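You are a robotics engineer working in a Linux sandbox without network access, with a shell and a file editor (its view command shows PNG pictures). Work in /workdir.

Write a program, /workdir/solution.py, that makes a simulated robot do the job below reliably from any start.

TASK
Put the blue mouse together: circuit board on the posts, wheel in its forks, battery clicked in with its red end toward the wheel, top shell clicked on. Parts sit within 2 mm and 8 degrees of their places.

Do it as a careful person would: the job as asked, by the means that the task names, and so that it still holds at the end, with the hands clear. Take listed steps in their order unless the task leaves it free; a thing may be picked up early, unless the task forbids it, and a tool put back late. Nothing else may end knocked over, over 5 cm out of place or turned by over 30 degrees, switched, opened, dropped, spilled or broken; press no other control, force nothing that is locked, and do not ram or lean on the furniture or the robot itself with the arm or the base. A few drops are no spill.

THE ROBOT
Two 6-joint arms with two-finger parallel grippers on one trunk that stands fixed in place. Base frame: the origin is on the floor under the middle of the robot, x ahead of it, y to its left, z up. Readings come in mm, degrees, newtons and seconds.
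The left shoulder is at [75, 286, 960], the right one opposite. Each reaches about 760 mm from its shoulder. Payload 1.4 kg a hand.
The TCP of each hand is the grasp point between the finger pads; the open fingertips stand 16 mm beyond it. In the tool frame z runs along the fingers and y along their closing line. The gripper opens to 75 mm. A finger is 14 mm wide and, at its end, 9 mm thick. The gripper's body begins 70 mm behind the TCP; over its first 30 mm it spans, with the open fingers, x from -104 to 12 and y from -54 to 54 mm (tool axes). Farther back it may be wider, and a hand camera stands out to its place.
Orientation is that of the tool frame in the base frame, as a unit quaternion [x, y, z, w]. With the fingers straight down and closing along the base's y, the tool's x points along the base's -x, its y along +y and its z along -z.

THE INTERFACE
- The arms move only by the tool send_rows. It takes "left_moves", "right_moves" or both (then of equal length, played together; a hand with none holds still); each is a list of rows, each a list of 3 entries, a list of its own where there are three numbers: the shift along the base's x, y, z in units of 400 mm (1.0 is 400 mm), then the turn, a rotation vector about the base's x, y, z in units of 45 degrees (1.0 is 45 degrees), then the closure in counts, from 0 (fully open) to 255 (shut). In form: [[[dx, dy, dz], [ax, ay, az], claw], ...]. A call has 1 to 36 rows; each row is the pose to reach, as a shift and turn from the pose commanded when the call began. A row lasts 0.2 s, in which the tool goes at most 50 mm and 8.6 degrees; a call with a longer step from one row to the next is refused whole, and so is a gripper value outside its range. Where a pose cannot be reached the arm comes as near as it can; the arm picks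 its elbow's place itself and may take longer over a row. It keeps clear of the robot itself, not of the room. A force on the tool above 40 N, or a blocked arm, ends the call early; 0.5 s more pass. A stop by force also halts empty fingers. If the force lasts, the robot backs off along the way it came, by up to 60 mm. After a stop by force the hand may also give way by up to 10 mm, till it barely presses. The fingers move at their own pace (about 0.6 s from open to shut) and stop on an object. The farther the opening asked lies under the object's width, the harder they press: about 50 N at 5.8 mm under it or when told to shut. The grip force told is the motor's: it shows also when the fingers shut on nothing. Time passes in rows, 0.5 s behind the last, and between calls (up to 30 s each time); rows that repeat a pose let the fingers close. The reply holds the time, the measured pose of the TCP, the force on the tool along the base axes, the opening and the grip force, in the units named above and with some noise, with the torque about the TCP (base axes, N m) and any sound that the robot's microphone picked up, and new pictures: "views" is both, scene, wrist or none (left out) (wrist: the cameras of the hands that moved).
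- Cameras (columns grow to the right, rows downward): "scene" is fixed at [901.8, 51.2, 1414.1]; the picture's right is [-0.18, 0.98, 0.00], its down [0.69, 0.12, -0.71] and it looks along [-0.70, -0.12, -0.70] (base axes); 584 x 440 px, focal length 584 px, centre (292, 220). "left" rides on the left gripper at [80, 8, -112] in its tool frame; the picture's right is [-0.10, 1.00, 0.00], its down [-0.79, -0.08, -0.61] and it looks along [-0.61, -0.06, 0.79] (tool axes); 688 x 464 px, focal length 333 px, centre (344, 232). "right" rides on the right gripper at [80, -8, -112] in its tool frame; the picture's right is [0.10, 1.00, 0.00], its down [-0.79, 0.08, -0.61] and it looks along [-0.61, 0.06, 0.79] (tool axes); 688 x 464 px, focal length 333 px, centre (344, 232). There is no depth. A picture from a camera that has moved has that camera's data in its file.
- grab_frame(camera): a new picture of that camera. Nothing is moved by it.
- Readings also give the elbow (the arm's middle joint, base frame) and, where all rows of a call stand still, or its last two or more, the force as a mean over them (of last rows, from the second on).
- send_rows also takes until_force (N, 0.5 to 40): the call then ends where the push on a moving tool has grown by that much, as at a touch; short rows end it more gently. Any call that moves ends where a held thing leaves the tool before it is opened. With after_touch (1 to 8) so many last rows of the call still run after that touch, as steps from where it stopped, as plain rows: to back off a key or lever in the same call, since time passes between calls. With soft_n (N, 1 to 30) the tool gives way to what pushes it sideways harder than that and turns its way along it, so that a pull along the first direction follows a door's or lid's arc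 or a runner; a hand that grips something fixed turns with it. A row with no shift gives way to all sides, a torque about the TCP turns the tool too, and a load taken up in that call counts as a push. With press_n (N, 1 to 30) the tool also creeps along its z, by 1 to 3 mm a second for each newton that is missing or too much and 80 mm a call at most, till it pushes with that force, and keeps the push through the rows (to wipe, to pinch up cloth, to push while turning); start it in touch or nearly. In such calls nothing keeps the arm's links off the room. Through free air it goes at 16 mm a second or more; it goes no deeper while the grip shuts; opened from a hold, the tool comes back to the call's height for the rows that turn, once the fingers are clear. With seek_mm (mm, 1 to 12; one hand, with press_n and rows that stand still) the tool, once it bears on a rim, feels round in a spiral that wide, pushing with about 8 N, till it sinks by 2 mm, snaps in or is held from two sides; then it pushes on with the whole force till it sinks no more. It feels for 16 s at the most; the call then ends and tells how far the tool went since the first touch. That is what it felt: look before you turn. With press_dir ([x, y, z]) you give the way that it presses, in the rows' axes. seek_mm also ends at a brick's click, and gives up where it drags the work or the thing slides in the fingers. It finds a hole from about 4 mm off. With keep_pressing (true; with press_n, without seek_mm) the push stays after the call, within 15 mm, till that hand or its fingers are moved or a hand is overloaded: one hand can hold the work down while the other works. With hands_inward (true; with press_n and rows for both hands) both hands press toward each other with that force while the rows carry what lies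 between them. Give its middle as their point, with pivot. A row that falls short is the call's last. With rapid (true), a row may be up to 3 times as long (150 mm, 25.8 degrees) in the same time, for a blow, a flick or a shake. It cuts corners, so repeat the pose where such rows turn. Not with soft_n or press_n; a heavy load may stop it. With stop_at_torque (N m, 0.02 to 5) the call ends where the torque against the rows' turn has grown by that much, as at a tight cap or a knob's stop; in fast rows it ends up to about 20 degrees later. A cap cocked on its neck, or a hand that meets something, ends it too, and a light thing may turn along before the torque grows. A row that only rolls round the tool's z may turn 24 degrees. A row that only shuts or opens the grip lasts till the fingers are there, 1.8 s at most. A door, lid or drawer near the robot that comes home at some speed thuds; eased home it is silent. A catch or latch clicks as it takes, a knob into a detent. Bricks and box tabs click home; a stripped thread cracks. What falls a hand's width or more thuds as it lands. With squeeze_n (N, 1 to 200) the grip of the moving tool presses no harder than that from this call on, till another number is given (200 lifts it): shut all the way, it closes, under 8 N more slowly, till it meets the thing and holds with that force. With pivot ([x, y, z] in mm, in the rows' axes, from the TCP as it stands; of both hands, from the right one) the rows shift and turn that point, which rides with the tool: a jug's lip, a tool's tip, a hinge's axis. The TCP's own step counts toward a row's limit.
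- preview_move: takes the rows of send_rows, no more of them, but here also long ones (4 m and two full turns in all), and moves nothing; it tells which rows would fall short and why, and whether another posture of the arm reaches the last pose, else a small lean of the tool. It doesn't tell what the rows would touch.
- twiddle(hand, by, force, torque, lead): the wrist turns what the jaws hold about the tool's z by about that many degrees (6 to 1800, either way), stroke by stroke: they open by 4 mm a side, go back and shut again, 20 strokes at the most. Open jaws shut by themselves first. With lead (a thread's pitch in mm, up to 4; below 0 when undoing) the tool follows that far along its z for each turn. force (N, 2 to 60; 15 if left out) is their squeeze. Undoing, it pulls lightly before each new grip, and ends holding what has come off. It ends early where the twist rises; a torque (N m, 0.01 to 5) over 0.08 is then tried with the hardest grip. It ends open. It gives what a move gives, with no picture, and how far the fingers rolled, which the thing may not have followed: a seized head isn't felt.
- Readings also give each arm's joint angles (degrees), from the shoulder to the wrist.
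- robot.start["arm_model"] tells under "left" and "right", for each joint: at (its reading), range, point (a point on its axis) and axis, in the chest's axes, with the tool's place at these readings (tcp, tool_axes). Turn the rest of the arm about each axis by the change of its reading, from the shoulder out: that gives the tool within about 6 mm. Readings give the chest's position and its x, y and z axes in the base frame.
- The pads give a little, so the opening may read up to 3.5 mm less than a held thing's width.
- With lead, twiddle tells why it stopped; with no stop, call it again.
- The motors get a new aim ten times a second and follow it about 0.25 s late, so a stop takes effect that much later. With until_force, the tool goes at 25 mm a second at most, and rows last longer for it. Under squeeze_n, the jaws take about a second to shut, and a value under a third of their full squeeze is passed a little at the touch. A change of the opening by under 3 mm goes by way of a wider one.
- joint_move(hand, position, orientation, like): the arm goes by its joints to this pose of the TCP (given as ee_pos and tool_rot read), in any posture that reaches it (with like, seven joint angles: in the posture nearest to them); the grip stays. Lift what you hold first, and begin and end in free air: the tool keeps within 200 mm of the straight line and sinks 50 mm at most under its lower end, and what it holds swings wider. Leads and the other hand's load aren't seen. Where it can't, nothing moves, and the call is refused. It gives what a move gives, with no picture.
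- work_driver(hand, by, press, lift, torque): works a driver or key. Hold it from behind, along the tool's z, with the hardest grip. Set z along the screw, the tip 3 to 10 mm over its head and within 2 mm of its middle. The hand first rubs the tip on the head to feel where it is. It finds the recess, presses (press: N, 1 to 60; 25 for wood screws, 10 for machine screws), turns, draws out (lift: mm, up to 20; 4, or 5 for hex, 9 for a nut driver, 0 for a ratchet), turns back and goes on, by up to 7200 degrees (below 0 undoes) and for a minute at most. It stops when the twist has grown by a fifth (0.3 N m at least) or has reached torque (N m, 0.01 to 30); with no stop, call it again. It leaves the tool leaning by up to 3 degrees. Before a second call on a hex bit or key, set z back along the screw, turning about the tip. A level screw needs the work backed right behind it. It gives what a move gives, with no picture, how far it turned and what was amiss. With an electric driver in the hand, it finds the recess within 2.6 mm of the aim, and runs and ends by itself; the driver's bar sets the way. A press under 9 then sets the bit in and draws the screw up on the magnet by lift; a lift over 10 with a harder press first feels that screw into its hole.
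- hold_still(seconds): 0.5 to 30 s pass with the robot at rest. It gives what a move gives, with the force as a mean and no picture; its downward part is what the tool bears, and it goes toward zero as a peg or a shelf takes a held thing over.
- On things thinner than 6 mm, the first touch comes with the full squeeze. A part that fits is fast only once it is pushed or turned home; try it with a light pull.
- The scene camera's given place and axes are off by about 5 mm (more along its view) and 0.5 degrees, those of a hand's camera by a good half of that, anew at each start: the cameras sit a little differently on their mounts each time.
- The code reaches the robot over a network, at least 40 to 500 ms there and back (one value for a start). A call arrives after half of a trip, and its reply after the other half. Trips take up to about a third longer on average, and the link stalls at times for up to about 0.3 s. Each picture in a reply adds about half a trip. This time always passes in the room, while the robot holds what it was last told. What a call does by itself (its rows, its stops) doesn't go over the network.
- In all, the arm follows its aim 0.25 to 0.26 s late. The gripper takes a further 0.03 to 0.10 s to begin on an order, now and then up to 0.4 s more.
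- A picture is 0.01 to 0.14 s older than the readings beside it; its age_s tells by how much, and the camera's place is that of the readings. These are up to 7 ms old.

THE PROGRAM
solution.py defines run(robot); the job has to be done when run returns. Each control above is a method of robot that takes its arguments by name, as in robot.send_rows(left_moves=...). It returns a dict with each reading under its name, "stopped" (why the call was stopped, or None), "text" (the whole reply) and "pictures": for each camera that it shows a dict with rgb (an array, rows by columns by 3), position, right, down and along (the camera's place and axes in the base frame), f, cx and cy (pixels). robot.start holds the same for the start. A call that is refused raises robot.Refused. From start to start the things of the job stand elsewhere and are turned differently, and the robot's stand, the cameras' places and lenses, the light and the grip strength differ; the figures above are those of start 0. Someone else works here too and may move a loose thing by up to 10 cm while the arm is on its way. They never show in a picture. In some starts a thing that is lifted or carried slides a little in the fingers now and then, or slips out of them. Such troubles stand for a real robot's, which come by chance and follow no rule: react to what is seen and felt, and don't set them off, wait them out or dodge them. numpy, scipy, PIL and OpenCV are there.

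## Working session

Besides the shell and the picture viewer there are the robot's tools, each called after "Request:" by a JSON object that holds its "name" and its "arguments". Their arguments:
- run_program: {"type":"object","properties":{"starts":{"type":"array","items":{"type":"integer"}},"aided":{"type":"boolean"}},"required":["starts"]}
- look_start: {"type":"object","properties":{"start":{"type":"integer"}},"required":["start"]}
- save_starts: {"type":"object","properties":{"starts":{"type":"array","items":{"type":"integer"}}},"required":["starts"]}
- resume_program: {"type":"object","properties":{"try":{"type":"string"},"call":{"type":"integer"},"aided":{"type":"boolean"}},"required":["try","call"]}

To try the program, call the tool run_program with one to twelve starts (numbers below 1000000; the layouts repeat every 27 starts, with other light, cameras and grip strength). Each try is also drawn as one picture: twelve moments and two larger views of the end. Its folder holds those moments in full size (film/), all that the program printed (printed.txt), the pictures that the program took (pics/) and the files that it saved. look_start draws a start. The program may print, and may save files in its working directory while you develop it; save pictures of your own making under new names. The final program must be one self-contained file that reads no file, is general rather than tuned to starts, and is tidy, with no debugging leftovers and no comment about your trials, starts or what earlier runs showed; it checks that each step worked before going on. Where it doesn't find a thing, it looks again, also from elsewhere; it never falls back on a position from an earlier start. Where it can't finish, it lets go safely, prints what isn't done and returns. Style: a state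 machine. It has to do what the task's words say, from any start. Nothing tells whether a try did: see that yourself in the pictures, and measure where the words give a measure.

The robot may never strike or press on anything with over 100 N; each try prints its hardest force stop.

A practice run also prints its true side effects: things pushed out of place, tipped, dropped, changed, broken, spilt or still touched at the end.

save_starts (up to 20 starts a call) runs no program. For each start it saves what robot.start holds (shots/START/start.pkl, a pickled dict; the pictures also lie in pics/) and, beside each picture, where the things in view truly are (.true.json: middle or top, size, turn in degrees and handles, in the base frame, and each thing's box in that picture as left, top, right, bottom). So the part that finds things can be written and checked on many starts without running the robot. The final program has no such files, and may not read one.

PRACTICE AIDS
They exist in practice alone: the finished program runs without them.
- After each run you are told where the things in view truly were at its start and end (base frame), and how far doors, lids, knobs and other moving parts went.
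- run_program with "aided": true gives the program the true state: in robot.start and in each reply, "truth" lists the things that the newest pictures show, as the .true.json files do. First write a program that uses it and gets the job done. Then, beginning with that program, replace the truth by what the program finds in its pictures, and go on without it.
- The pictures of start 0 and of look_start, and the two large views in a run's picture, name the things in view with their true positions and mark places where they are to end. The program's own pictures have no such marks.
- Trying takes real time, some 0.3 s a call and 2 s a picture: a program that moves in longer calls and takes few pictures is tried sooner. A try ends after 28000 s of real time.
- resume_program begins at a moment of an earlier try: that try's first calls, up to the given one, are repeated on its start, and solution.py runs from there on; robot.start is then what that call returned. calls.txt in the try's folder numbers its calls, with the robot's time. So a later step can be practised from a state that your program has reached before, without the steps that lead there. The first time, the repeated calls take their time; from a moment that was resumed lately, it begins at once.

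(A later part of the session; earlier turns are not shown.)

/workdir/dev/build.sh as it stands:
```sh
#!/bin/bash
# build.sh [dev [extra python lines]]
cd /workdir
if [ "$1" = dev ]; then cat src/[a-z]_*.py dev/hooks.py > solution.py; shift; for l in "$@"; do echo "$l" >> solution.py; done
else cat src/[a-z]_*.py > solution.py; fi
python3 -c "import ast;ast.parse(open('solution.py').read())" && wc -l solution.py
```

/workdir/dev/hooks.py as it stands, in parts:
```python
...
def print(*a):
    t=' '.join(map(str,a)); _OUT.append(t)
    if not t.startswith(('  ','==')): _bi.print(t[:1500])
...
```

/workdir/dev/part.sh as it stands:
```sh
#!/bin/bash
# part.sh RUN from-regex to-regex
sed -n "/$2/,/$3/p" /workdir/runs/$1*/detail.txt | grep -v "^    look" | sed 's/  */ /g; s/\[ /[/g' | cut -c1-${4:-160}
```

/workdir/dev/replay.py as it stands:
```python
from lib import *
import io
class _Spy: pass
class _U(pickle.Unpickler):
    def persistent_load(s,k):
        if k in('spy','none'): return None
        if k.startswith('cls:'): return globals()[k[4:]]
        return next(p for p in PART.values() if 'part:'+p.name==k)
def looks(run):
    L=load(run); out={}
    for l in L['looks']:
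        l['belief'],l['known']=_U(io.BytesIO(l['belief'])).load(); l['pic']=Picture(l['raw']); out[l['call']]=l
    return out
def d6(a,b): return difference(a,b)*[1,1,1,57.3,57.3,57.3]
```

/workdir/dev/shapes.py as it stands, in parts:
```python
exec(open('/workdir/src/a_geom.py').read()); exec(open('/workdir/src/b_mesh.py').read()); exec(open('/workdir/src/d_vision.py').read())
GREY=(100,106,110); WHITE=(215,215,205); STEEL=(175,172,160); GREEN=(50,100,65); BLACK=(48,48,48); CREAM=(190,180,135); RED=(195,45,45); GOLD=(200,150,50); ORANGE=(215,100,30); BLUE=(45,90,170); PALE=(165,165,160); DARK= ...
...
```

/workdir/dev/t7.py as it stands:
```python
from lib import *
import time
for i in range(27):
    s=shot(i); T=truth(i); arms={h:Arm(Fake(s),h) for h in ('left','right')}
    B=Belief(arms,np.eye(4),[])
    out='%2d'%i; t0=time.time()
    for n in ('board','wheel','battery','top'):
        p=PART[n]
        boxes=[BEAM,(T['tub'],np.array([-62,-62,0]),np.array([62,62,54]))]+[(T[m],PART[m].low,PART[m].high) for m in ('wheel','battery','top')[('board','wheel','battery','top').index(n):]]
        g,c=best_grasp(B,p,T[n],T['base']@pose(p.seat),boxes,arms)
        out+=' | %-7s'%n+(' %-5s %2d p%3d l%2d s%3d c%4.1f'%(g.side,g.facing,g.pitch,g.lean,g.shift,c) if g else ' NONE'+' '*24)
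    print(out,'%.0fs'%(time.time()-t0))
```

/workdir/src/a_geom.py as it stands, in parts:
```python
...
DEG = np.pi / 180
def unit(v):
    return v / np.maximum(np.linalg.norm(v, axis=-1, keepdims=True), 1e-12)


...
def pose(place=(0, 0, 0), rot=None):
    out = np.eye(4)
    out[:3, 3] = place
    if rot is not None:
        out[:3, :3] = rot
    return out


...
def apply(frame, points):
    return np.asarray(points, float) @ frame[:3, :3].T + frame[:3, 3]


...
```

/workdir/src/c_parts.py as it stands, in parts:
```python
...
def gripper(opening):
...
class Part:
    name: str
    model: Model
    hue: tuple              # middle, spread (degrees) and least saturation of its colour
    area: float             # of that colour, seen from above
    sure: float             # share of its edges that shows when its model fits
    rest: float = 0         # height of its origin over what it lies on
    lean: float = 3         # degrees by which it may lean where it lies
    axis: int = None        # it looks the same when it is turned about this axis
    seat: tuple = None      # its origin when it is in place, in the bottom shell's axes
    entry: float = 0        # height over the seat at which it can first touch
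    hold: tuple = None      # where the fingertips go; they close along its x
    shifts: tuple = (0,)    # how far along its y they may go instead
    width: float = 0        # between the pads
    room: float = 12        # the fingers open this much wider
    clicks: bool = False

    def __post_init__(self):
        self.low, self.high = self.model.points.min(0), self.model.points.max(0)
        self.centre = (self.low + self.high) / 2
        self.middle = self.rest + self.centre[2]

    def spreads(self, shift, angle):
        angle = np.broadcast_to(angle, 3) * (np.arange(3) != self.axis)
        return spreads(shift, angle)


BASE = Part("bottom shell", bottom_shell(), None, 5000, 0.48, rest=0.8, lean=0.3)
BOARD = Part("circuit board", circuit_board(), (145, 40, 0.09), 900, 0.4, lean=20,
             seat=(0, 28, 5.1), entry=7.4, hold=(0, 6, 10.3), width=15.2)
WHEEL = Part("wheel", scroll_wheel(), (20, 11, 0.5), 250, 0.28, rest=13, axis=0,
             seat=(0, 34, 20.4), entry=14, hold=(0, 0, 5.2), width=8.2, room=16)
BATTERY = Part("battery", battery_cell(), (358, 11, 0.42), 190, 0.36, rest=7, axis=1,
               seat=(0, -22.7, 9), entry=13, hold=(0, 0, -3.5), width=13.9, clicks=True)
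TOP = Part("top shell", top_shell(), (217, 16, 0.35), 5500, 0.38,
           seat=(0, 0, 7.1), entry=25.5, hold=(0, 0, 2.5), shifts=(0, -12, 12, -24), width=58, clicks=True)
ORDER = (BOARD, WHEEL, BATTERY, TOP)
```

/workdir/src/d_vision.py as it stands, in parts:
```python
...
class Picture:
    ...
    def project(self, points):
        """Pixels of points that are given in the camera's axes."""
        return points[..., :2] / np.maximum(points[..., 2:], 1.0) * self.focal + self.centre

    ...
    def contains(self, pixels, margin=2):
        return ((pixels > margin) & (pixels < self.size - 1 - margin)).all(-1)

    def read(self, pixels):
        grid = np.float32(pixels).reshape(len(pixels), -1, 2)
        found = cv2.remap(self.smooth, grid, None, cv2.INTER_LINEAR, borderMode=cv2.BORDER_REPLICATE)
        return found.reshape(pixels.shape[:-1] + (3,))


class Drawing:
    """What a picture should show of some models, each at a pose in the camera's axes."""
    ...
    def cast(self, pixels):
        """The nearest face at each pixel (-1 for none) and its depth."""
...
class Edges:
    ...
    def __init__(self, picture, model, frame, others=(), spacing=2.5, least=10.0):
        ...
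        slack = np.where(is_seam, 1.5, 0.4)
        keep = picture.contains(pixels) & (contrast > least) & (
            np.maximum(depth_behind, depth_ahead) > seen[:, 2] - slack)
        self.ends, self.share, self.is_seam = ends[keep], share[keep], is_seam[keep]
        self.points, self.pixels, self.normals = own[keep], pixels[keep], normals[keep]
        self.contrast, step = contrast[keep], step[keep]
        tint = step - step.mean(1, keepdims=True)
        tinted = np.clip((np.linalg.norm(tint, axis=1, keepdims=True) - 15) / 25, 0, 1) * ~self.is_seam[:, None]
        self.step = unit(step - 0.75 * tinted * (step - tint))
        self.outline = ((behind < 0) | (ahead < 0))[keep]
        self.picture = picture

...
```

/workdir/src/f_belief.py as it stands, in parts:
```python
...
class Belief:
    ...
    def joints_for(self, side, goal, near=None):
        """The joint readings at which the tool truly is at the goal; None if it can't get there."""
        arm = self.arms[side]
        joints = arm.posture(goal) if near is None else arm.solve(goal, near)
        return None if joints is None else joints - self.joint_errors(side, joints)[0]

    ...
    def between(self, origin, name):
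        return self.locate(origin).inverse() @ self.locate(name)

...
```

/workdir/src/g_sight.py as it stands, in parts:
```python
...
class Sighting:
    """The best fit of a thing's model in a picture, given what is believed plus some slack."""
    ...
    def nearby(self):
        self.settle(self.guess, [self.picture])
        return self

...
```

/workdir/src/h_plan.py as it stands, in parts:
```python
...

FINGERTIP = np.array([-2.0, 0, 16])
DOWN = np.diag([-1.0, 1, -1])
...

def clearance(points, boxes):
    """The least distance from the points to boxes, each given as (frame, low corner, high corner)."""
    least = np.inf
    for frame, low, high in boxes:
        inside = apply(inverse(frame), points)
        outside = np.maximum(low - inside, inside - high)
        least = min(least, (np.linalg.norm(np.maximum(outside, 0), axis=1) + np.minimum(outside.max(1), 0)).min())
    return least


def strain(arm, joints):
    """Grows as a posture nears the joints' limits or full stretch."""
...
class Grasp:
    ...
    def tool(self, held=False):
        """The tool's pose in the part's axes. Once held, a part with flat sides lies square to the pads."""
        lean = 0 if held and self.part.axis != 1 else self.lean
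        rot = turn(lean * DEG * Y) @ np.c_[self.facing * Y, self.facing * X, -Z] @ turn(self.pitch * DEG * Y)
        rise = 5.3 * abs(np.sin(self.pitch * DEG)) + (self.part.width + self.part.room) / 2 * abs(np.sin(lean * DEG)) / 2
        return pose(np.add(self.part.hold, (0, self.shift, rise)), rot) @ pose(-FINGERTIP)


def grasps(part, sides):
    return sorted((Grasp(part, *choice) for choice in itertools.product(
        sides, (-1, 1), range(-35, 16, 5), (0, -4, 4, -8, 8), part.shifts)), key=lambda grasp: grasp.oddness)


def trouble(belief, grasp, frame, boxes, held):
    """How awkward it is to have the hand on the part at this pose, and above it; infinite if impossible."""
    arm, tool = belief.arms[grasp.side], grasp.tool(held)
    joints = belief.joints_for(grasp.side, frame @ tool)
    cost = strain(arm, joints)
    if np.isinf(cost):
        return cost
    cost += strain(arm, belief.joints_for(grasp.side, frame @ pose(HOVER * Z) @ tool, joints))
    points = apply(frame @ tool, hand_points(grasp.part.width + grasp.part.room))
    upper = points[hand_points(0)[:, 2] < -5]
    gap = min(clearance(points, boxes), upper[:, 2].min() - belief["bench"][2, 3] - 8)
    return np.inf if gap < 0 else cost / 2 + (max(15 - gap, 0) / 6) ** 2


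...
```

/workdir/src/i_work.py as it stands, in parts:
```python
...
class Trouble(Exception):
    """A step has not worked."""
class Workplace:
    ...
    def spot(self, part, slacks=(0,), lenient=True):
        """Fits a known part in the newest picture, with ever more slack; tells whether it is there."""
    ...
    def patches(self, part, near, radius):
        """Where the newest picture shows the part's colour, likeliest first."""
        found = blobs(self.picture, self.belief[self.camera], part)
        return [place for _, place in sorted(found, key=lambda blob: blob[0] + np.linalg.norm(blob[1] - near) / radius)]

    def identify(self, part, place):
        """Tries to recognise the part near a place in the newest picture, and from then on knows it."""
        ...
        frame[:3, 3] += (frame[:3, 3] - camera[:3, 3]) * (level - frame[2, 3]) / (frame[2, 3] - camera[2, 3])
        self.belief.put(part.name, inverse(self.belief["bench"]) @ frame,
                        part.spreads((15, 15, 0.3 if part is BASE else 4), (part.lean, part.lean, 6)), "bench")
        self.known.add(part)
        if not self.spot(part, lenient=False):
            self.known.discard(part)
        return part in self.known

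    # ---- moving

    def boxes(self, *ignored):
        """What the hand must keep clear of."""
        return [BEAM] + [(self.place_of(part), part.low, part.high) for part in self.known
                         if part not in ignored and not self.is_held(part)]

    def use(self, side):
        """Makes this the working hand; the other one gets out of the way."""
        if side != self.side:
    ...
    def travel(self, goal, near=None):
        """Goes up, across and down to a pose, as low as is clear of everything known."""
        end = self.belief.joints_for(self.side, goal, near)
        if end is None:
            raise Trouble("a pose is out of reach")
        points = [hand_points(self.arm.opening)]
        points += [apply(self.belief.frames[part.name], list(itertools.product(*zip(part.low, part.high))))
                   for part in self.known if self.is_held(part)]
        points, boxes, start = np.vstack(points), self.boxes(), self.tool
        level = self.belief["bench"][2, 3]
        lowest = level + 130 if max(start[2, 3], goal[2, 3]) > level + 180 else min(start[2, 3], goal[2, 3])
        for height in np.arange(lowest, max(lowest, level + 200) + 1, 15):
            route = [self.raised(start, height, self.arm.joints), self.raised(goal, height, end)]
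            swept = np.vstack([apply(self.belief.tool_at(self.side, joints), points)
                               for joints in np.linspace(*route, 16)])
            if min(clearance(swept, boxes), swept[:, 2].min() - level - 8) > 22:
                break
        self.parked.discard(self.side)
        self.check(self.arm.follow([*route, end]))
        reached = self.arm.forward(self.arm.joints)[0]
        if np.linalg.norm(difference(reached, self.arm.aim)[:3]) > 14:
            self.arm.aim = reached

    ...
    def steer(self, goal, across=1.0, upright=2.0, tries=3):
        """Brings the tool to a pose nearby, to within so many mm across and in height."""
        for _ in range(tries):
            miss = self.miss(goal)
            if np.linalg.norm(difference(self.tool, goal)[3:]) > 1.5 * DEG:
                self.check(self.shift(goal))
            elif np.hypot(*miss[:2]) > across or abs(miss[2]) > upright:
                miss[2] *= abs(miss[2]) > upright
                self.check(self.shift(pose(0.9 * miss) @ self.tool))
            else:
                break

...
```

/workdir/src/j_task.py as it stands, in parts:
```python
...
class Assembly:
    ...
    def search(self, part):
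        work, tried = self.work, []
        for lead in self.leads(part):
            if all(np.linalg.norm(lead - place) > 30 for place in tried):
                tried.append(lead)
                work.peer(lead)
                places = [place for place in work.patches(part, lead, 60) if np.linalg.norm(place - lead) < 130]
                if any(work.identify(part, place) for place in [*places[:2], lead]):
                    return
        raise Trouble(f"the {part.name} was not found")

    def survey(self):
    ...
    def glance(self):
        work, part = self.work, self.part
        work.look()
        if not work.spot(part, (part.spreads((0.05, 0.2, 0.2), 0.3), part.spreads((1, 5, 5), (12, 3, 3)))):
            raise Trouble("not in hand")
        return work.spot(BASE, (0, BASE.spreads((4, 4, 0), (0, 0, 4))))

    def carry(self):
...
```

Request:
{"name": "run_program", "arguments": {"starts": [21]}}

```text
start 21: the program ran to its end; ended at 431 s after 249 calls; force stops 0; side effects: none; picture: runs/015_start21/film.png
truly, at the start (base frame, mm): mouse circuit board middle [265.0, 168.0, 769.0], turned -65.0 degrees; orange scroll wheel middle [421.0, 124.0, 777.0], turned -45.0 degrees; mouse battery middle [496.0, -1.0, 771.0], turned -45.0 degrees; blue top shell middle [541.0, -46.0, 778.0], turned -45.0 degrees; yellow screwdriver middle [342.0, 340.0, 766.0], turned 129.0 degrees; mouse bottom shell middle [445.0, 49.0, 772.0], turned -45.0 degrees; shallow service tray middle [449.0, 46.0, 770.0], turned -45.0 degrees; 6 mm case screw middle [523.0, 227.0, 767.0], turned 164.0 degrees; screw tub middle [535.0, 226.0, 787.0], turned -45.0 degrees; smartphone middle [422.0, 360.0, 764.0], turned -55.0 degrees; 8 mm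 case screw middle [537.0, 221.0, 773.0], turned 155.0 degrees; bench drawer middle [428.0, 124.0, 661.0], slid to 0.0 (shut 0.0, open 300.0); 8 mm case screw middle [558.0, 238.0, 772.0], turned 159.0 degrees; green screwdriver middle [333.0, 492.0, 771.0], turned 43.0 degrees; eraser middle [424.0, 450.0, 764.0], turned -43.0 degrees; wired mouse middle [497.0, 452.0, 779.0], turned -57.0 degrees
truly, at the end (base frame, mm): mouse circuit board middle [265.0, 168.0, 769.0], turned -65.0 degrees; orange scroll wheel middle [419.0, 126.0, 777.0], turned -45.0 degrees; mouse battery middle [495.0, 0.0, 771.0], turned -45.0 degrees; blue top shell middle [540.0, -44.0, 778.0], turned -45.0 degrees; mouse bottom shell middle [444.0, 51.0, 772.0], turned -45.0 degrees; shallow service tray middle [448.0, 48.0, 770.0], turned -45.0 degrees; screw tub middle [535.0, 226.0, 787.0], turned -45.0 degrees; bench drawer middle [428.0, 124.0, 661.0], slid to 0.0 (shut 0.0, open 300.0); yellow screwdriver middle [342.0, 340.0, 766.0], turned 129.0 degrees; smartphone middle [422.0, 360.0, 764.0], turned -55.0 degrees; eraser middle [424.0, 450.0, 764.0], turned -43.0 degrees; pink box middle [629.0, 386.0, 814.0], turned -40.0 degrees; wired mouse middle [497.0, 452.0, 779.0], turned -57.0 degrees; wireless mouse middle [750.0, 238.0, 825.0], turned -115.0 degrees; green screwdriver middle [333.0, 492.0, 771.0], turned 43.0 degrees; keypad phone middle [447.0, 513.0, 766.0], turned -58.0 degrees
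truly, parts that move: bench drawer slides from 0 (shut) to 300 (open) mm: 0 at the start, 0 to 0 on the way, 0 at the end
probe -50 0 [-49.9  -0.6   3.7]
probe -60 0 [-60.4  -0.1   3.7]
probe -72 0 [-71.9  -1.1   3.7]
probe -86 0 [-86.3  -0.    3.4]
probe -35 17 [-34.7  16.9   3.5]
probe -35 22 [-35.5  21.9   3.7]
probe -35 28 [-35.4  27.4   3.6]
probe 0 14 [-0.6 13.5 20. ]
probe 0 18 [ 0.5 17.5  3.7]
probe 0 24 [-0.4 24.   3.7]
probe 14 0 [17.4  1.7  3.5]
probe 23 0 [23.7  0.3  3.7]
probe -14 0 [-20.6  -1.2  16.9]
END calls 249 t=430 cpu=45
```

```bash
cd /workdir; python3 - <<'EOF'
p='src/h_plan.py'; s=open(p).read()
a=s.index('FINGERTIP ='); b=s.index('def clearance')
s=s[:a]+'''FINGERTIP = np.array([-1.6, 0, 16])
DOWN = np.diag([-1.0, 1, -1])
HOVER = 45
BEAM = (pose(), np.array([-50, -432, 0]), np.array([172, 432, 862]))
# A finger takes up the room of these blocks: tool z of the lower face, x of the back, thickness.
FINGER_BLOCKS = ((16, -8.6, 9), (4.5, -38, 12), (-16, -66, 20), (-42, -95, 22))


@functools.cache
def hand_points(opening):
    """Points on the underside of the fingers, the gripper's body and its camera, in the tool's axes."""
    fingers = [(x, side * (opening / 2 + out), z) for z, back, thick in FINGER_BLOCKS for side in (-1, 1)
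               for x in np.linspace(back, 5.4, int(-back / 10) + 2) for out in (0, thick)]
    body = itertools.product(np.linspace(-104, 12, 5), np.linspace(-54, 54, 5), [-70])
    camera = [(x, y, z) for x, z in ((55, -92), (80, -103), (105, -120)) for y in (-32, 0, 32)]
    return np.array([*fingers, *body, *camera])


'''+s[b:]
s=s.replace("rise = 5.3 * abs(np.sin(self.pitch * DEG)) + (self.part.width + self.part.room) / 2 * abs(np.sin(lean * DEG)) / 2",
 "rise = 7 * abs(np.sin(self.pitch * DEG)) + (self.part.width / 2 + 6) * abs(np.sin(lean * DEG))")
s=s.replace("range(-35, 16, 5)","range(-35, part.steepest + 1, 5)")
a=s.index('def trouble(')
s=s[:a]+'''def awkwardness(belief, grasp, frame, boxes, held):
    """How awkward it is to have the hand on the part at this pose, and above it; infinite if impossible."""
    arm, tool = belief.arms[grasp.side], grasp.tool(held)
    wrist = apply(frame @ tool, arm.wrist)
    if np.linalg.norm(wrist - arm.pivots[1]) > arm.span:
        return np.inf
    hand = hand_points(grasp.part.width + grasp.part.room)
    points = apply(frame @ tool, hand)
    gap = min(clearance(points, boxes), points[hand[:, 2] < 0, 2].min() - belief["bench"][2, 3] - 6)
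    if gap < 0:
        return np.inf
    joints = belief.joints_for(grasp.side, frame @ tool)
    cost = strain(arm, joints)
    if np.isfinite(cost):
        cost += strain(arm, belief.joints_for(grasp.side, frame @ pose(HOVER * Z) @ tool, joints))
    return cost / 2 + (max(10 - gap, 0) / 4) ** 2


def best_grasp(belief, part, source, target, boxes, sides, limit=np.inf):
    """The easiest grasp that takes the part from one pose to the other, and its cost."""
    best, at_target = None, {}
    for grasp in grasps(part, sides):
        if grasp.oddness >= limit:
            break
        key = grasp.side, grasp.tool(held=True).tobytes()
        if key not in at_target:
            at_target[key] = awkwardness(belief, grasp, target, boxes, held=True)
        cost = grasp.oddness + at_target[key]
        if cost < limit:
            cost += awkwardness(belief, grasp, source, boxes, held=False)
        if cost < limit:
            best, limit = grasp, cost
    return best, limit


'''
s=s.replace('''    wrist = apply(frame @ tool, arm.wrist)
    if np.linalg.norm(wrist - arm.pivots[1]) > arm.span:
        return np.inf
''','')
open(p,'w').write(s)
p='src/c_parts.py'; s=open(p).read()
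s=s.replace("    clicks: bool = False\n","    steepest: int = 0       # degrees by which the fingers' backs may be pitched down\n    clicks: bool = False\n")
s=s.replace("hold=(0, 6, 10.3), width=15.2)","hold=(0, 6, 10.8), width=15.2, steepest=15)").replace("width=8.2, room=16)","width=8.2, room=16, steepest=10)").replace("hold=(0, 0, -3.5)","hold=(0, 0, -3.2)").replace("width=58, clicks=True","width=58, room=6,\n           steepest=10, clicks=True").replace("hold=(0, 0, 2.5)","hold=(0, 0, 3)")
open(p,'w').write(s)
p='src/i_work.py'; s=open(p).read()
s=s.replace("hand_points(self.arm.opening)","hand_points(round(self.arm.opening))")
s=s.replace('''        for _ in range(tries):
            miss = self.miss(goal)
''','''        for attempt in range(tries):
            miss = self.miss(goal)
            if attempt and miss[2] < 0 and self.arm.force[2] > 3:
                break
''')
s=s.replace('''    # ---- moving
''','''    def notice(self, parts):
        """Brings up to date which of these loose parts lie in the newest picture, and where."""
        middle = self.tool[:3, 3]
        for part in parts:
            if part in self.known and self.in_view(part) and not self.spot(part, (0, part.spreads(5, 5))):
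                self.known.discard(part)
            for place in self.patches(part, middle, 150)[:1]:
                if part not in self.known and np.linalg.norm(place - middle) < 190:
                    self.identify(part, place)

    def in_view(self, part):
        seen = apply(self.belief.between(self.camera, part.name).frame, part.centre)
        pixel = self.picture.project(seen)
        hand = Drawing(self.picture, [(gripper(self.arm.opening), self.belief.between(self.camera, self.side).frame)])
        return seen[2] < 320 and self.picture.contains(pixel, 20) and hand.cast(pixel[None])[0][0] < 0

    # ---- moving
''')
open(p,'w').write(s)
p='src/j_task.py'; s=open(p).read()
s=s.replace('''                if any(work.identify(part, place) for place in [*places[:2], lead]):
                    return
''','''                if any(work.identify(part, place) for place in [*places[:2], lead]):
                    work.notice([other for other in ORDER if other not in (part, *self.done)])
                    return
''')
open(p,'w').write(s)
EOF
sed -i "s/T\['base'\]@pose(p.seat),boxes/T['base']@pose(p.seat),boxes/; s/\[('board','wheel','battery','top').index(n):\]\]/[('board','wheel','battery','top').index(n):]]/" dev/t7.py; dev/build.sh dev "VERBOSE=2"; cd dev; python3 t7.py | sed 's/  */ /g'
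```

```text
1538 solution.py
 0 | board left 1 p-35 l 8 s 0 c 7.8 | wheel left -1 p 0 l 0 s 0 c 0.0 | battery right -1 p 0 l 0 s 0 c 0.3 | top right -1 p 0 l 0 s 0 c 0.0 3s
 1 | board NONE | wheel right -1 p-15 l 0 s 0 c 0.7 | battery right -1 p-10 l-4 s 0 c 1.0 | top right -1 p-20 l 0 s 0 c 1.2 4s
 2 | board NONE | wheel left -1 p 0 l 0 s 0 c 0.0 | battery left -1 p -5 l 0 s 0 c 0.4 | top right -1 p-25 l 0 s 0 c 2.6 4s
 3 | board left -1 p 0 l 0 s 0 c 0.0 | wheel left -1 p 0 l 0 s 0 c 0.0 | battery right -1 p-15 l-4 s 0 c 1.4 | top right -1 p-20 l 0 s 0 c 1.3 3s
 4 | board left 1 p 10 l 0 s 0 c 1.3 | wheel left -1 p 0 l 0 s 0 c 0.0 | battery left -1 p -5 l 0 s 0 c 0.1 | top left -1 p 10 l 4 s 0 c 2.3 4s
 5 | board left 1 p 0 l 0 s 0 c 0.5 | wheel left -1 p 0 l 0 s 0 c 0.0 | battery left -1 p 0 l 0 s 0 c 0.3 | top right -1 p 0 l 0 s 0 c 0.0 0s
 6 | board left 1 p 5 l 0 s 0 c 0.8 | wheel right -1 p-15 l 0 s 0 c 0.7 | battery right -1 p-10 l 0 s 0 c 0.7 | top right -1 p-15 l 0 s 0 c 0.7 2s
 7 | board left 1 p 0 l 0 s 0 c 0.5 | wheel left -1 p 0 l 0 s 0 c 0.0 | battery left -1 p 0 l 0 s 0 c 0.3 | top left -1 p 0 l 0 s 0 c 0.0 0s
 8 | board left -1 p 0 l 0 s 0 c 0.1 | wheel left -1 p 0 l 0 s 0 c 0.0 | battery right -1 p -5 l 0 s 0 c 0.4 | top right -1 p-10 l 0 s 0 c 0.3 0s
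 9 | board left -1 p-15 l 0 s 0 c 0.8 | wheel left -1 p 0 l 0 s 0 c 0.0 | battery right -1 p -5 l 0 s 0 c 0.4 | top right -1 p-10 l 0 s 0 c 0.3 1s
10 | board left -1 p 0 l 0 s 0 c 0.0 | wheel left -1 p 0 l 0 s 0 c 0.0 | battery left -1 p -5 l 0 s 0 c 0.4 | top right -1 p-25 l 0 s 0 c 2.6 4s
11 | board left 1 p 0 l 0 s 0 c 0.5 | wheel left -1 p 0 l 0 s 0 c 0.0 | battery left -1 p 0 l 0 s 0 c 0.3 | top left -1 p 0 l 0 s 0 c 0.0 0s
12 | board right -1 p-15 l 0 s 0 c 0.7 | wheel right -1 p-15 l 0 s 0 c 0.7 | battery right -1 p-10 l 0 s 0 c 0.7 | top right -1 p-15 l 0 s 0 c 0.7 1s
13 | board right -1 p-15 l 0 s 0 c 0.7 | wheel right -1 p-15 l 0 s 0 c 0.7 | battery right -1 p-10 l 0 s 0 c 0.7 | top right -1 p-15 l 0 s 0 c 0.7 2s
14 | board NONE | wheel right -1 p-15 l 0 s 0 c 0.7 | battery right -1 p-10 l-4 s 0 c 1.0 | top right -1 p-20 l 0 s 0 c 1.2 3s
15 | board left -1 p 0 l 0 s 0 c 0.0 | wheel left -1 p 0 l 0 s 0 c 0.0 | battery left -1 p 0 l 0 s 0 c 0.3 | top right -1 p -5 l 0 s 0 c 0.2 0s
16 | board left 1 p 0 l 0 s 0 c 0.5 | wheel left -1 p 0 l 0 s 0 c 0.0 | battery right -1 p -5 l 0 s 0 c 0.4 | top right -1 p-10 l 0 s 0 c 0.3 1s
17 | board left -1 p 0 l 0 s 0 c 0.0 | wheel left -1 p 0 l 0 s 0 c 0.0 | battery left -1 p 0 l 0 s 0 c 0.3 | top right -1 p-15 l 0 s 0 c 1.0 1s
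18 | board left -1 p -5 l 0 s 0 c 0.1 | wheel left -1 p -5 l 0 s 0 c 0.2 | battery left 1 p 0 l-4 s 0 c 2.6 | top right -1 p-30 l 0 s 0 c 2.8 6s
19 | board left -1 p 0 l 0 s 0 c 0.0 | wheel left -1 p 0 l 0 s 0 c 0.0 | battery left -1 p 0 l 0 s 0 c 0.3 | top right -1 p 0 l 0 s 0 c 0.0 0s
20 | board left -1 p 0 l 0 s 0 c 0.0 | wheel left -1 p 0 l 0 s 0 c 0.0 | battery right -1 p -5 l 0 s 0 c 0.4 | top right -1 p-10 l 0 s 0 c 0.3 0s
21 | board left -1 p 0 l 0 s 0 c 0.0 | wheel left -1 p 0 l 0 s 0 c 0.0 | battery left 1 p 0 l-4 s 0 c 1.4 | top right -1 p-20 l 0 s 0 c 1.2 2s
22 | board left -1 p 5 l 0 s 0 c 2.0 | wheel left -1 p 0 l 0 s 0 c 0.0 | battery left -1 p -5 l-4 s 0 c 0.8 | top right -1 p-35 l 0 s-12 c 4.6 6s
23 | board NONE | wheel right -1 p-15 l 0 s 0 c 0.7 | battery right -1 p-10 l-4 s 0 c 1.0 | top right -1 p-20 l 0 s 0 c 1.2 3s
24 | board left -1 p 0 l 0 s 0 c 0.0 | wheel left -1 p 0 l 0 s 0 c 0.0 | battery right -1 p 0 l 0 s 0 c 0.3 | top right -1 p 0 l 0 s 0 c 0.0 0s
25 | board left -1 p 0 l 0 s 0 c 0.0 | wheel left -1 p 0 l 0 s 0 c 0.0 | battery right -1 p -5 l 0 s 0 c 0.4 | top right -1 p-10 l 0 s 0 c 0.3 0s
26 | board NONE | wheel right -1 p-15 l 0 s 0 c 0.7 | battery right -1 p-10 l 0 s 0 c 0.6 | top right -1 p-20 l 0 s 0 c 1.3 2s
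```

Request:
{"name": "run_program", "arguments": {"starts": [15]}}

```text
start 15: the program ran to its end; ended at 86 s after 37 calls; force stops 0; side effects: mouse board is still touched; picture: runs/016_start15/film.png
truly, at the start (base frame, mm): mouse circuit board middle [285.0, 63.0, 777.0], turned -68.0 degrees; orange scroll wheel middle [350.0, 124.0, 777.0], turned -45.0 degrees; mouse battery middle [425.0, -1.0, 771.0], turned -45.0 degrees; blue top shell middle [470.0, -46.0, 778.0], turned -45.0 degrees; mouse bottom shell middle [375.0, 50.0, 772.0], turned -45.0 degrees; shallow service tray middle [378.0, 46.0, 770.0], turned -45.0 degrees; yellow screwdriver middle [271.0, 340.0, 766.0], turned 129.0 degrees; 8 mm case screw middle [417.0, 228.0, 769.0], turned -135.0 degrees; 6 mm case screw middle [426.0, 238.0, 767.0], turned 163.0 degrees; 6 mm case screw middle [432.0, 223.0, 767.0], turned -123.0 degrees; 6 mm case screw middle [433.0, 233.0, 768.0], turned 48.0 degrees; 8 mm case screw middle [446.0, 215.0, 772.0], turned 153.0 degrees; 6 mm case screw middle [431.0, 248.0, 767.0], turned 51.0 degrees; 8 mm case screw middle [444.0, 204.0, 768.0], turned 166.0 degrees; 8 mm case screw middle [442.0, 189.0, 767.0], turned 60.0 degrees; 8 mm case screw middle [447.0, 194.0, 767.0], turned -108.0 degrees
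truly, at the end (base frame, mm): mouse circuit board middle [394.0, 69.0, 779.0], turned -45.0 degrees; orange scroll wheel middle [350.0, 124.0, 777.0], turned -45.0 degrees; mouse battery middle [425.0, -1.0, 771.0], turned -45.0 degrees; blue top shell middle [470.0, -46.0, 778.0], turned -45.0 degrees; mouse bottom shell middle [375.0, 50.0, 772.0], turned -45.0 degrees; shallow service tray middle [378.0, 46.0, 770.0], turned -45.0 degrees; 8 mm case screw middle [442.0, 189.0, 767.0], turned 60.0 degrees; 8 mm case screw middle [447.0, 194.0, 767.0], turned -108.0 degrees; 8 mm case screw middle [444.0, 204.0, 768.0], turned 166.0 degrees; 5 mm case screw middle [476.0, 190.0, 767.0], turned 67.0 degrees; bench drawer middle [357.0, 124.0, 661.0], slid to 0.0 (shut 0.0, open 300.0); 8 mm case screw middle [456.0, 211.0, 773.0], turned -108.0 degrees; 5 mm case screw middle [480.0, 196.0, 767.0], turned 57.0 degrees; 8 mm case screw middle [446.0, 215.0, 772.0], turned 153.0 degrees; 8 mm case screw middle [458.0, 214.0, 772.0], turned -133.0 degrees; 5 mm case screw middle [490.0, 200.0, 767.0], turned -62.0 degrees
truly, parts that move: bench drawer slides from 0 (shut) to 300 (open) mm: 0 at the start, 0 to 0 on the way, 0 at the end
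Setback: not in hand
END calls 37 t=86 cpu=39
```

```bash
cd /workdir; grep == runs/016*/detail.txt | grep -E "reach|inspect"; dev/part.sh 016 "== insert batt" "== find"; dev/part.sh 016 "== pick top" END
```

```text
== reach circuit board  #7 t=21 cpu=12 ('left', -1, -10, 0, 0)
```

```bash
cd /workdir; dev/part.sh 016 "== survey" "== reach" 130;  dev/part.sh 016 "== pick" END 130 | grep -v shift
```

```text
== survey #0 t=0 cpu=0
 travel #1 left [250. 310. 980.] miss [0.5 -0.8 0.5] q [-3. -8. 112. 76. 90. -2.] F [0.6 -0.6 0. ]
 travel #2 right [250. -310. 980.] miss [-3.6 -0. -0.1] q [-2. -8. 112. 76. 90. -2.] F [1.1 0.2 -0.1]
 travel #4 right [361.9 41.3 871.5] miss [-1.5 1.4 -4. ] q [48. 45. 65. 60. 90. -0.] F [0.3 0.2 0.5]
 recognise bottom shell [369.8 39.7 772.4] 0.58 n744 [374. 36.7 763.3] 1.0s
 bottom shell ok *0.58 s1.9 d1.7 n750 [387.8 49.6 770.3] 0.9s
 recognise circuit board [291.6 66.8 773.2] 0.59 n377 [296.7 65.5 773.8] 0.7s
 circuit board ok *0.59 s0.3 d1.4 n374 [-73.8 -83.9 -1.8 -14.1 2.5 -23. ] 1.0s
 recognise wheel [365.6 131.1 777. ] 0.39 n87 [366.3 127.7 779.7] 0.4s
 wheel ok *0.39 s0.3 d1.8 n90 [-70.4 2.2 -9. 0.1 -0.2 -0.3] 0.3s
 recognise battery [454.8 12.2 771. ] 0.61 n133 [436.3 -2.5 776.2] 0.4s
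 battery ok *0.61 s0.5 d0.9 n133 [71.7 22.8 -3.1 -1.2 -0. -0.2] 0.4s
 recognise top shell [483.9 -45.4 778. ] 0.58 n337 [479.3 -48.8 769.7] 0.7s
 top shell ok *0.58 s0.2 d0.6 n337 [135. -0.1 -7.9 -0.2 0. 0. ] 0.6s
== choose #5 t=11 cpu=8
== find circuit board #5 t=11 cpu=8
 travel #6 right [285.6 49.6 873.2] miss [-2.2 -0.6 0.6] q [57. 37. 81. 56. 89. -0.] F [-0.6 -1.2 -0.4]
 recognise circuit board [291.3 60.6 773.2] 0.52 n356 [295.7 63.1 772.5] 1.3s
 circuit board ok *0.52 s0.1 d0.4 n358 [-72. -86.1 -3.3 -13.6 2.6 -23.1] 1.3s
 wheel ok *0.20 s0.9 d2.5 n81 | 0.25 s0.5 d1.8 n72 [-70. 1.4 -8. 0.1 0.2 -0.1] 0.4s
 battery ok *0.70 s3.0 d2.7 n126 [72.1 23.2 -4. -1.1 0. -0.1] 0.1s
== plan circuit board #7 t=21 cpu=12
== reach circuit board #7 t=21 cpu=12 ('left', -1, -10, 0, 0)
== pick circuit board #18 t=45 cpu=17
 grip #19 0.0 -> 14.2 60.4 F [0.3 0.5 2.5]
 circuit board ok *0.48 s0.6 d0.4 n393 | 0.48 s0.3 d0.4 n391 [-75.4 -84.5 26.2 -13.8 2.7 -22.3] 2.3s
== carry circuit board #21 t=50 cpu=20
 travel #22 left [400.1 73.8 847.7] miss [-1.8 -0.4 -1.5] q [32. 34. 90. 53. 98. 77.] F [-1.4 0.3 -0.7]
 circuit board ok *0.48 s0.2 d0.0 n380 | 0.48 s0.0 d0.0 n380 [0.9 1.2 46.3 -0.1 -0.2 -0.3] 1.8s
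 bottom shell ok *0.58 s1.8 d3.3 n550 | 0.58 s1.2 d3.3 n549 [377.5 54.2 768.9] 2.7s
== align circuit board #23 t=55 cpu=24
 circuit board ok *0.39 s0.2 d0.1 n381 | 0.39 s0.0 d0.1 n382 [-0.3 -1.1 25.1 -0.1 0.4 -0.5] 1.7s
 bottom shell ok *0.53 s0.9 d0.7 n635 | 0.54 s0.7 d0.7 n638 [377.2 54.8 768.4] 2.8s
 circuit board ok *0.36 s0.5 d0.1 n383 | 0.36 s0.1 d0.1 n388 [-0.2 0.3 12.6 0.3 0.4 -0.4] 1.5s
 bottom shell ok *0.52 s0.7 d0.3 n701 | 0.52 s0.5 d0.3 n700 [376.9 55. 768.7] 2.4s
== insert circuit board #29 t=70 cpu=33
 circuit board ok *0.32 s0.5 d0.2 n381 | 0.32 s0.2 d0.7 n386 [-0.4 -0.2 5.3 0.5 0.4 -0.4] 1.5s
 bottom shell ok *0.54 s0.9 d0.3 n741 | 0.54 s0.4 d0.3 n741 [376.8 55.1 768.5] 2.4s
 circuit board NO 0.26 s0.5 d0.3 n333 | 0.27 s0.1 d0.6 n335 [-0. 0. -0.8 0.6 0.4 -0.4] 1.4s
Setback: not in hand
END calls 37 t=86 cpu=39
```

View /workdir/runs/016_start15/fits1.jpg

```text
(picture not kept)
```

```bash
cd /workdir; python3 - <<'EOF'
p='src/d_vision.py'; s=open(p).read()
s=s.replace('''        self.step = unit(step - 0.75 * tinted * (step - tint))
        self.outline = ((behind < 0) | (ahead < 0))[keep]
''','''        shaded = (np.maximum(drawing.owners[behind], drawing.owners[ahead]) > 0)[keep, None]
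        self.step = unit(step - np.where(shaded, np.minimum(2 * tinted, 1), 0.75 * tinted) * (step - tint))
''')
open(p,'w').write(s)
p='src/j_task.py'; s=open(p).read()
s=s.replace('''        if not work.spot(part, (part.spreads((0.05, 0.2, 0.2), 0.3), part.spreads((1, 5, 5), (12, 3, 3)))):
            raise Trouble("not in hand")
''','''        work.spot(part, (part.spreads((0.05, 0.2, 0.2), 0.3), part.spreads((1, 5, 5), (12, 3, 3))))
        if work.arm.opening < part.width - 5:
            raise Trouble("not in hand")
''')
open(p,'w').write(s)
EOF
dev/build.sh dev "VERBOSE=2"; cd dev; python3 - <<'EOF'
from replay import *
L=looks('016')
for c in (23,26,29,33,37):
    l=L[c]; B=l['belief']; a=B.arms['left']; cam='left camera'
    s=Sighting(B,l['pic'],cam,BOARD.name,BOARD.model,[(BASE.model,B.between(cam,BASE.name).frame),(gripper(a.opening),B.between(cam,'left').frame)],BOARD.spreads(1,1)).nearby()
    print(c,s.score,d6(s.guess,s.fit.frame))
EOF
```

```text
1539 solution.py
23 0.46548312236814576 [-0.02  0.03 -0.04  0.07  0.09  0.06]
26 0.3640400587843117 [-0.02  0.03 -0.06  0.1   0.06  0.01]
29 0.3404274070418647 [ 0.02 -0.03  0.07  0.27 -0.07 -0.09]
33 0.2881053305126254 [-0.02 -0.22  0.35  0.29 -0.09  0.01]
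37 0.21790377113375356 [ 0.01 -0.16  0.26  0.22 -0.09  0.02]
```

Request:
{"name": "run_program", "arguments": {"starts": [15,21]}}

```text
start 15: the program ran to its end; ended at 416 s after 189 calls; force stops 0; side effects: none; picture: runs/017_start15/film.png
truly, at the start (base frame, mm): mouse circuit board middle [285.0, 63.0, 777.0], turned -68.0 degrees; orange scroll wheel middle [350.0, 124.0, 777.0], turned -45.0 degrees; mouse battery middle [425.0, -1.0, 771.0], turned -45.0 degrees; blue top shell middle [470.0, -46.0, 778.0], turned -45.0 degrees; mouse bottom shell middle [375.0, 50.0, 772.0], turned -45.0 degrees; shallow service tray middle [378.0, 46.0, 770.0], turned -45.0 degrees; yellow screwdriver middle [271.0, 340.0, 766.0], turned 129.0 degrees; 8 mm case screw middle [417.0, 228.0, 769.0], turned -135.0 degrees; 6 mm case screw middle [426.0, 238.0, 767.0], turned 163.0 degrees; 6 mm case screw middle [432.0, 223.0, 767.0], turned -123.0 degrees; 6 mm case screw middle [433.0, 233.0, 768.0], turned 48.0 degrees; 8 mm case screw middle [446.0, 215.0, 772.0], turned 153.0 degrees; 6 mm case screw middle [431.0, 248.0, 767.0], turned 51.0 degrees; 8 mm case screw middle [444.0, 204.0, 768.0], turned 166.0 degrees; 8 mm case screw middle [442.0, 189.0, 767.0], turned 60.0 degrees; 8 mm case screw middle [447.0, 194.0, 767.0], turned -108.0 degrees
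truly, at the end (base frame, mm): orange scroll wheel middle [392.0, 73.0, 785.0], turned -48.0 degrees; blue top shell middle [373.0, 53.0, 789.0], turned -44.0 degrees; yellow screwdriver middle [271.0, 340.0, 766.0], turned 129.0 degrees; smartphone middle [351.0, 360.0, 764.0], turned -55.0 degrees; green screwdriver middle [262.0, 492.0, 771.0], turned 43.0 degrees; 8 mm case screw middle [417.0, 228.0, 769.0], turned -135.0 degrees; eraser middle [353.0, 450.0, 764.0], turned -43.0 degrees; 6 mm case screw middle [431.0, 248.0, 767.0], turned 51.0 degrees; 6 mm case screw middle [445.0, 253.0, 767.0], turned -83.0 degrees; 6 mm case screw middle [452.0, 279.0, 767.0], turned 36.0 degrees; 8 mm case screw middle [446.0, 215.0, 772.0], turned 153.0 degrees; screw tub middle [464.0, 226.0, 787.0], turned -45.0 degrees; 8 mm case screw middle [456.0, 211.0, 773.0], turned -108.0 degrees; 8 mm case screw middle [444.0, 204.0, 768.0], turned 166.0 degrees; 6 mm case screw middle [460.0, 242.0, 767.0], turned -102.0 degrees; 8 mm case screw middle [456.0, 223.0, 770.0], turned 55.0 degrees
truly, parts that move: bench drawer slides from 0 (shut) to 300 (open) mm: 0 at the start, 0 to 0 on the way, 0 at the end
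END calls 189 t=416 cpu=195

start 21: the program ran to its end; ended at 457 s after 175 calls; force stops 0; side effects: none; picture: runs/017_start21/film.png
truly, at the start (base frame, mm): mouse circuit board middle [265.0, 168.0, 769.0], turned -65.0 degrees; orange scroll wheel middle [421.0, 124.0, 777.0], turned -45.0 degrees; mouse battery middle [496.0, -1.0, 771.0], turned -45.0 degrees; blue top shell middle [541.0, -46.0, 778.0], turned -45.0 degrees; yellow screwdriver middle [342.0, 340.0, 766.0], turned 129.0 degrees; mouse bottom shell middle [445.0, 49.0, 772.0], turned -45.0 degrees; shallow service tray middle [449.0, 46.0, 770.0], turned -45.0 degrees; 6 mm case screw middle [523.0, 227.0, 767.0], turned 164.0 degrees; screw tub middle [535.0, 226.0, 787.0], turned -45.0 degrees; smartphone middle [422.0, 360.0, 764.0], turned -55.0 degrees; 8 mm case screw middle [537.0, 221.0, 773.0], turned 155.0 degrees; bench drawer middle [428.0, 124.0, 661.0], slid to 0.0 (shut 0.0, open 300.0); 8 mm case screw middle [558.0, 238.0, 772.0], turned 159.0 degrees; green screwdriver middle [333.0, 492.0, 771.0], turned 43.0 degrees; eraser middle [424.0, 450.0, 764.0], turned -43.0 degrees; wired mouse middle [497.0, 452.0, 779.0], turned -57.0 degrees
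truly, at the end (base frame, mm): mouse circuit board middle [467.0, 69.0, 779.0], turned -50.0 degrees; orange scroll wheel middle [471.0, 73.0, 785.0], turned -49.0 degrees; mouse battery middle [429.0, 36.0, 779.0], turned -49.0 degrees; blue top shell middle [446.0, 51.0, 787.0], turned -48.0 degrees; yellow screwdriver middle [342.0, 340.0, 766.0], turned 129.0 degrees; green screwdriver middle [333.0, 492.0, 771.0], turned 43.0 degrees; smartphone middle [422.0, 360.0, 764.0], turned -55.0 degrees; screw tub middle [535.0, 226.0, 787.0], turned -45.0 degrees; 8 mm case screw middle [558.0, 238.0, 772.0], turned 159.0 degrees; mouse bottom shell middle [446.0, 51.0, 772.0], turned -49.0 degrees; shallow service tray middle [449.0, 46.0, 770.0], turned -45.0 degrees; bench drawer middle [428.0, 124.0, 661.0], slid to 0.0 (shut 0.0, open 300.0)
truly, parts that move: bench drawer slides from 0 (shut) to 300 (open) mm: 0 at the start, 0 to 0 on the way, 0 at the end
END calls 175 t=457 cpu=177
```

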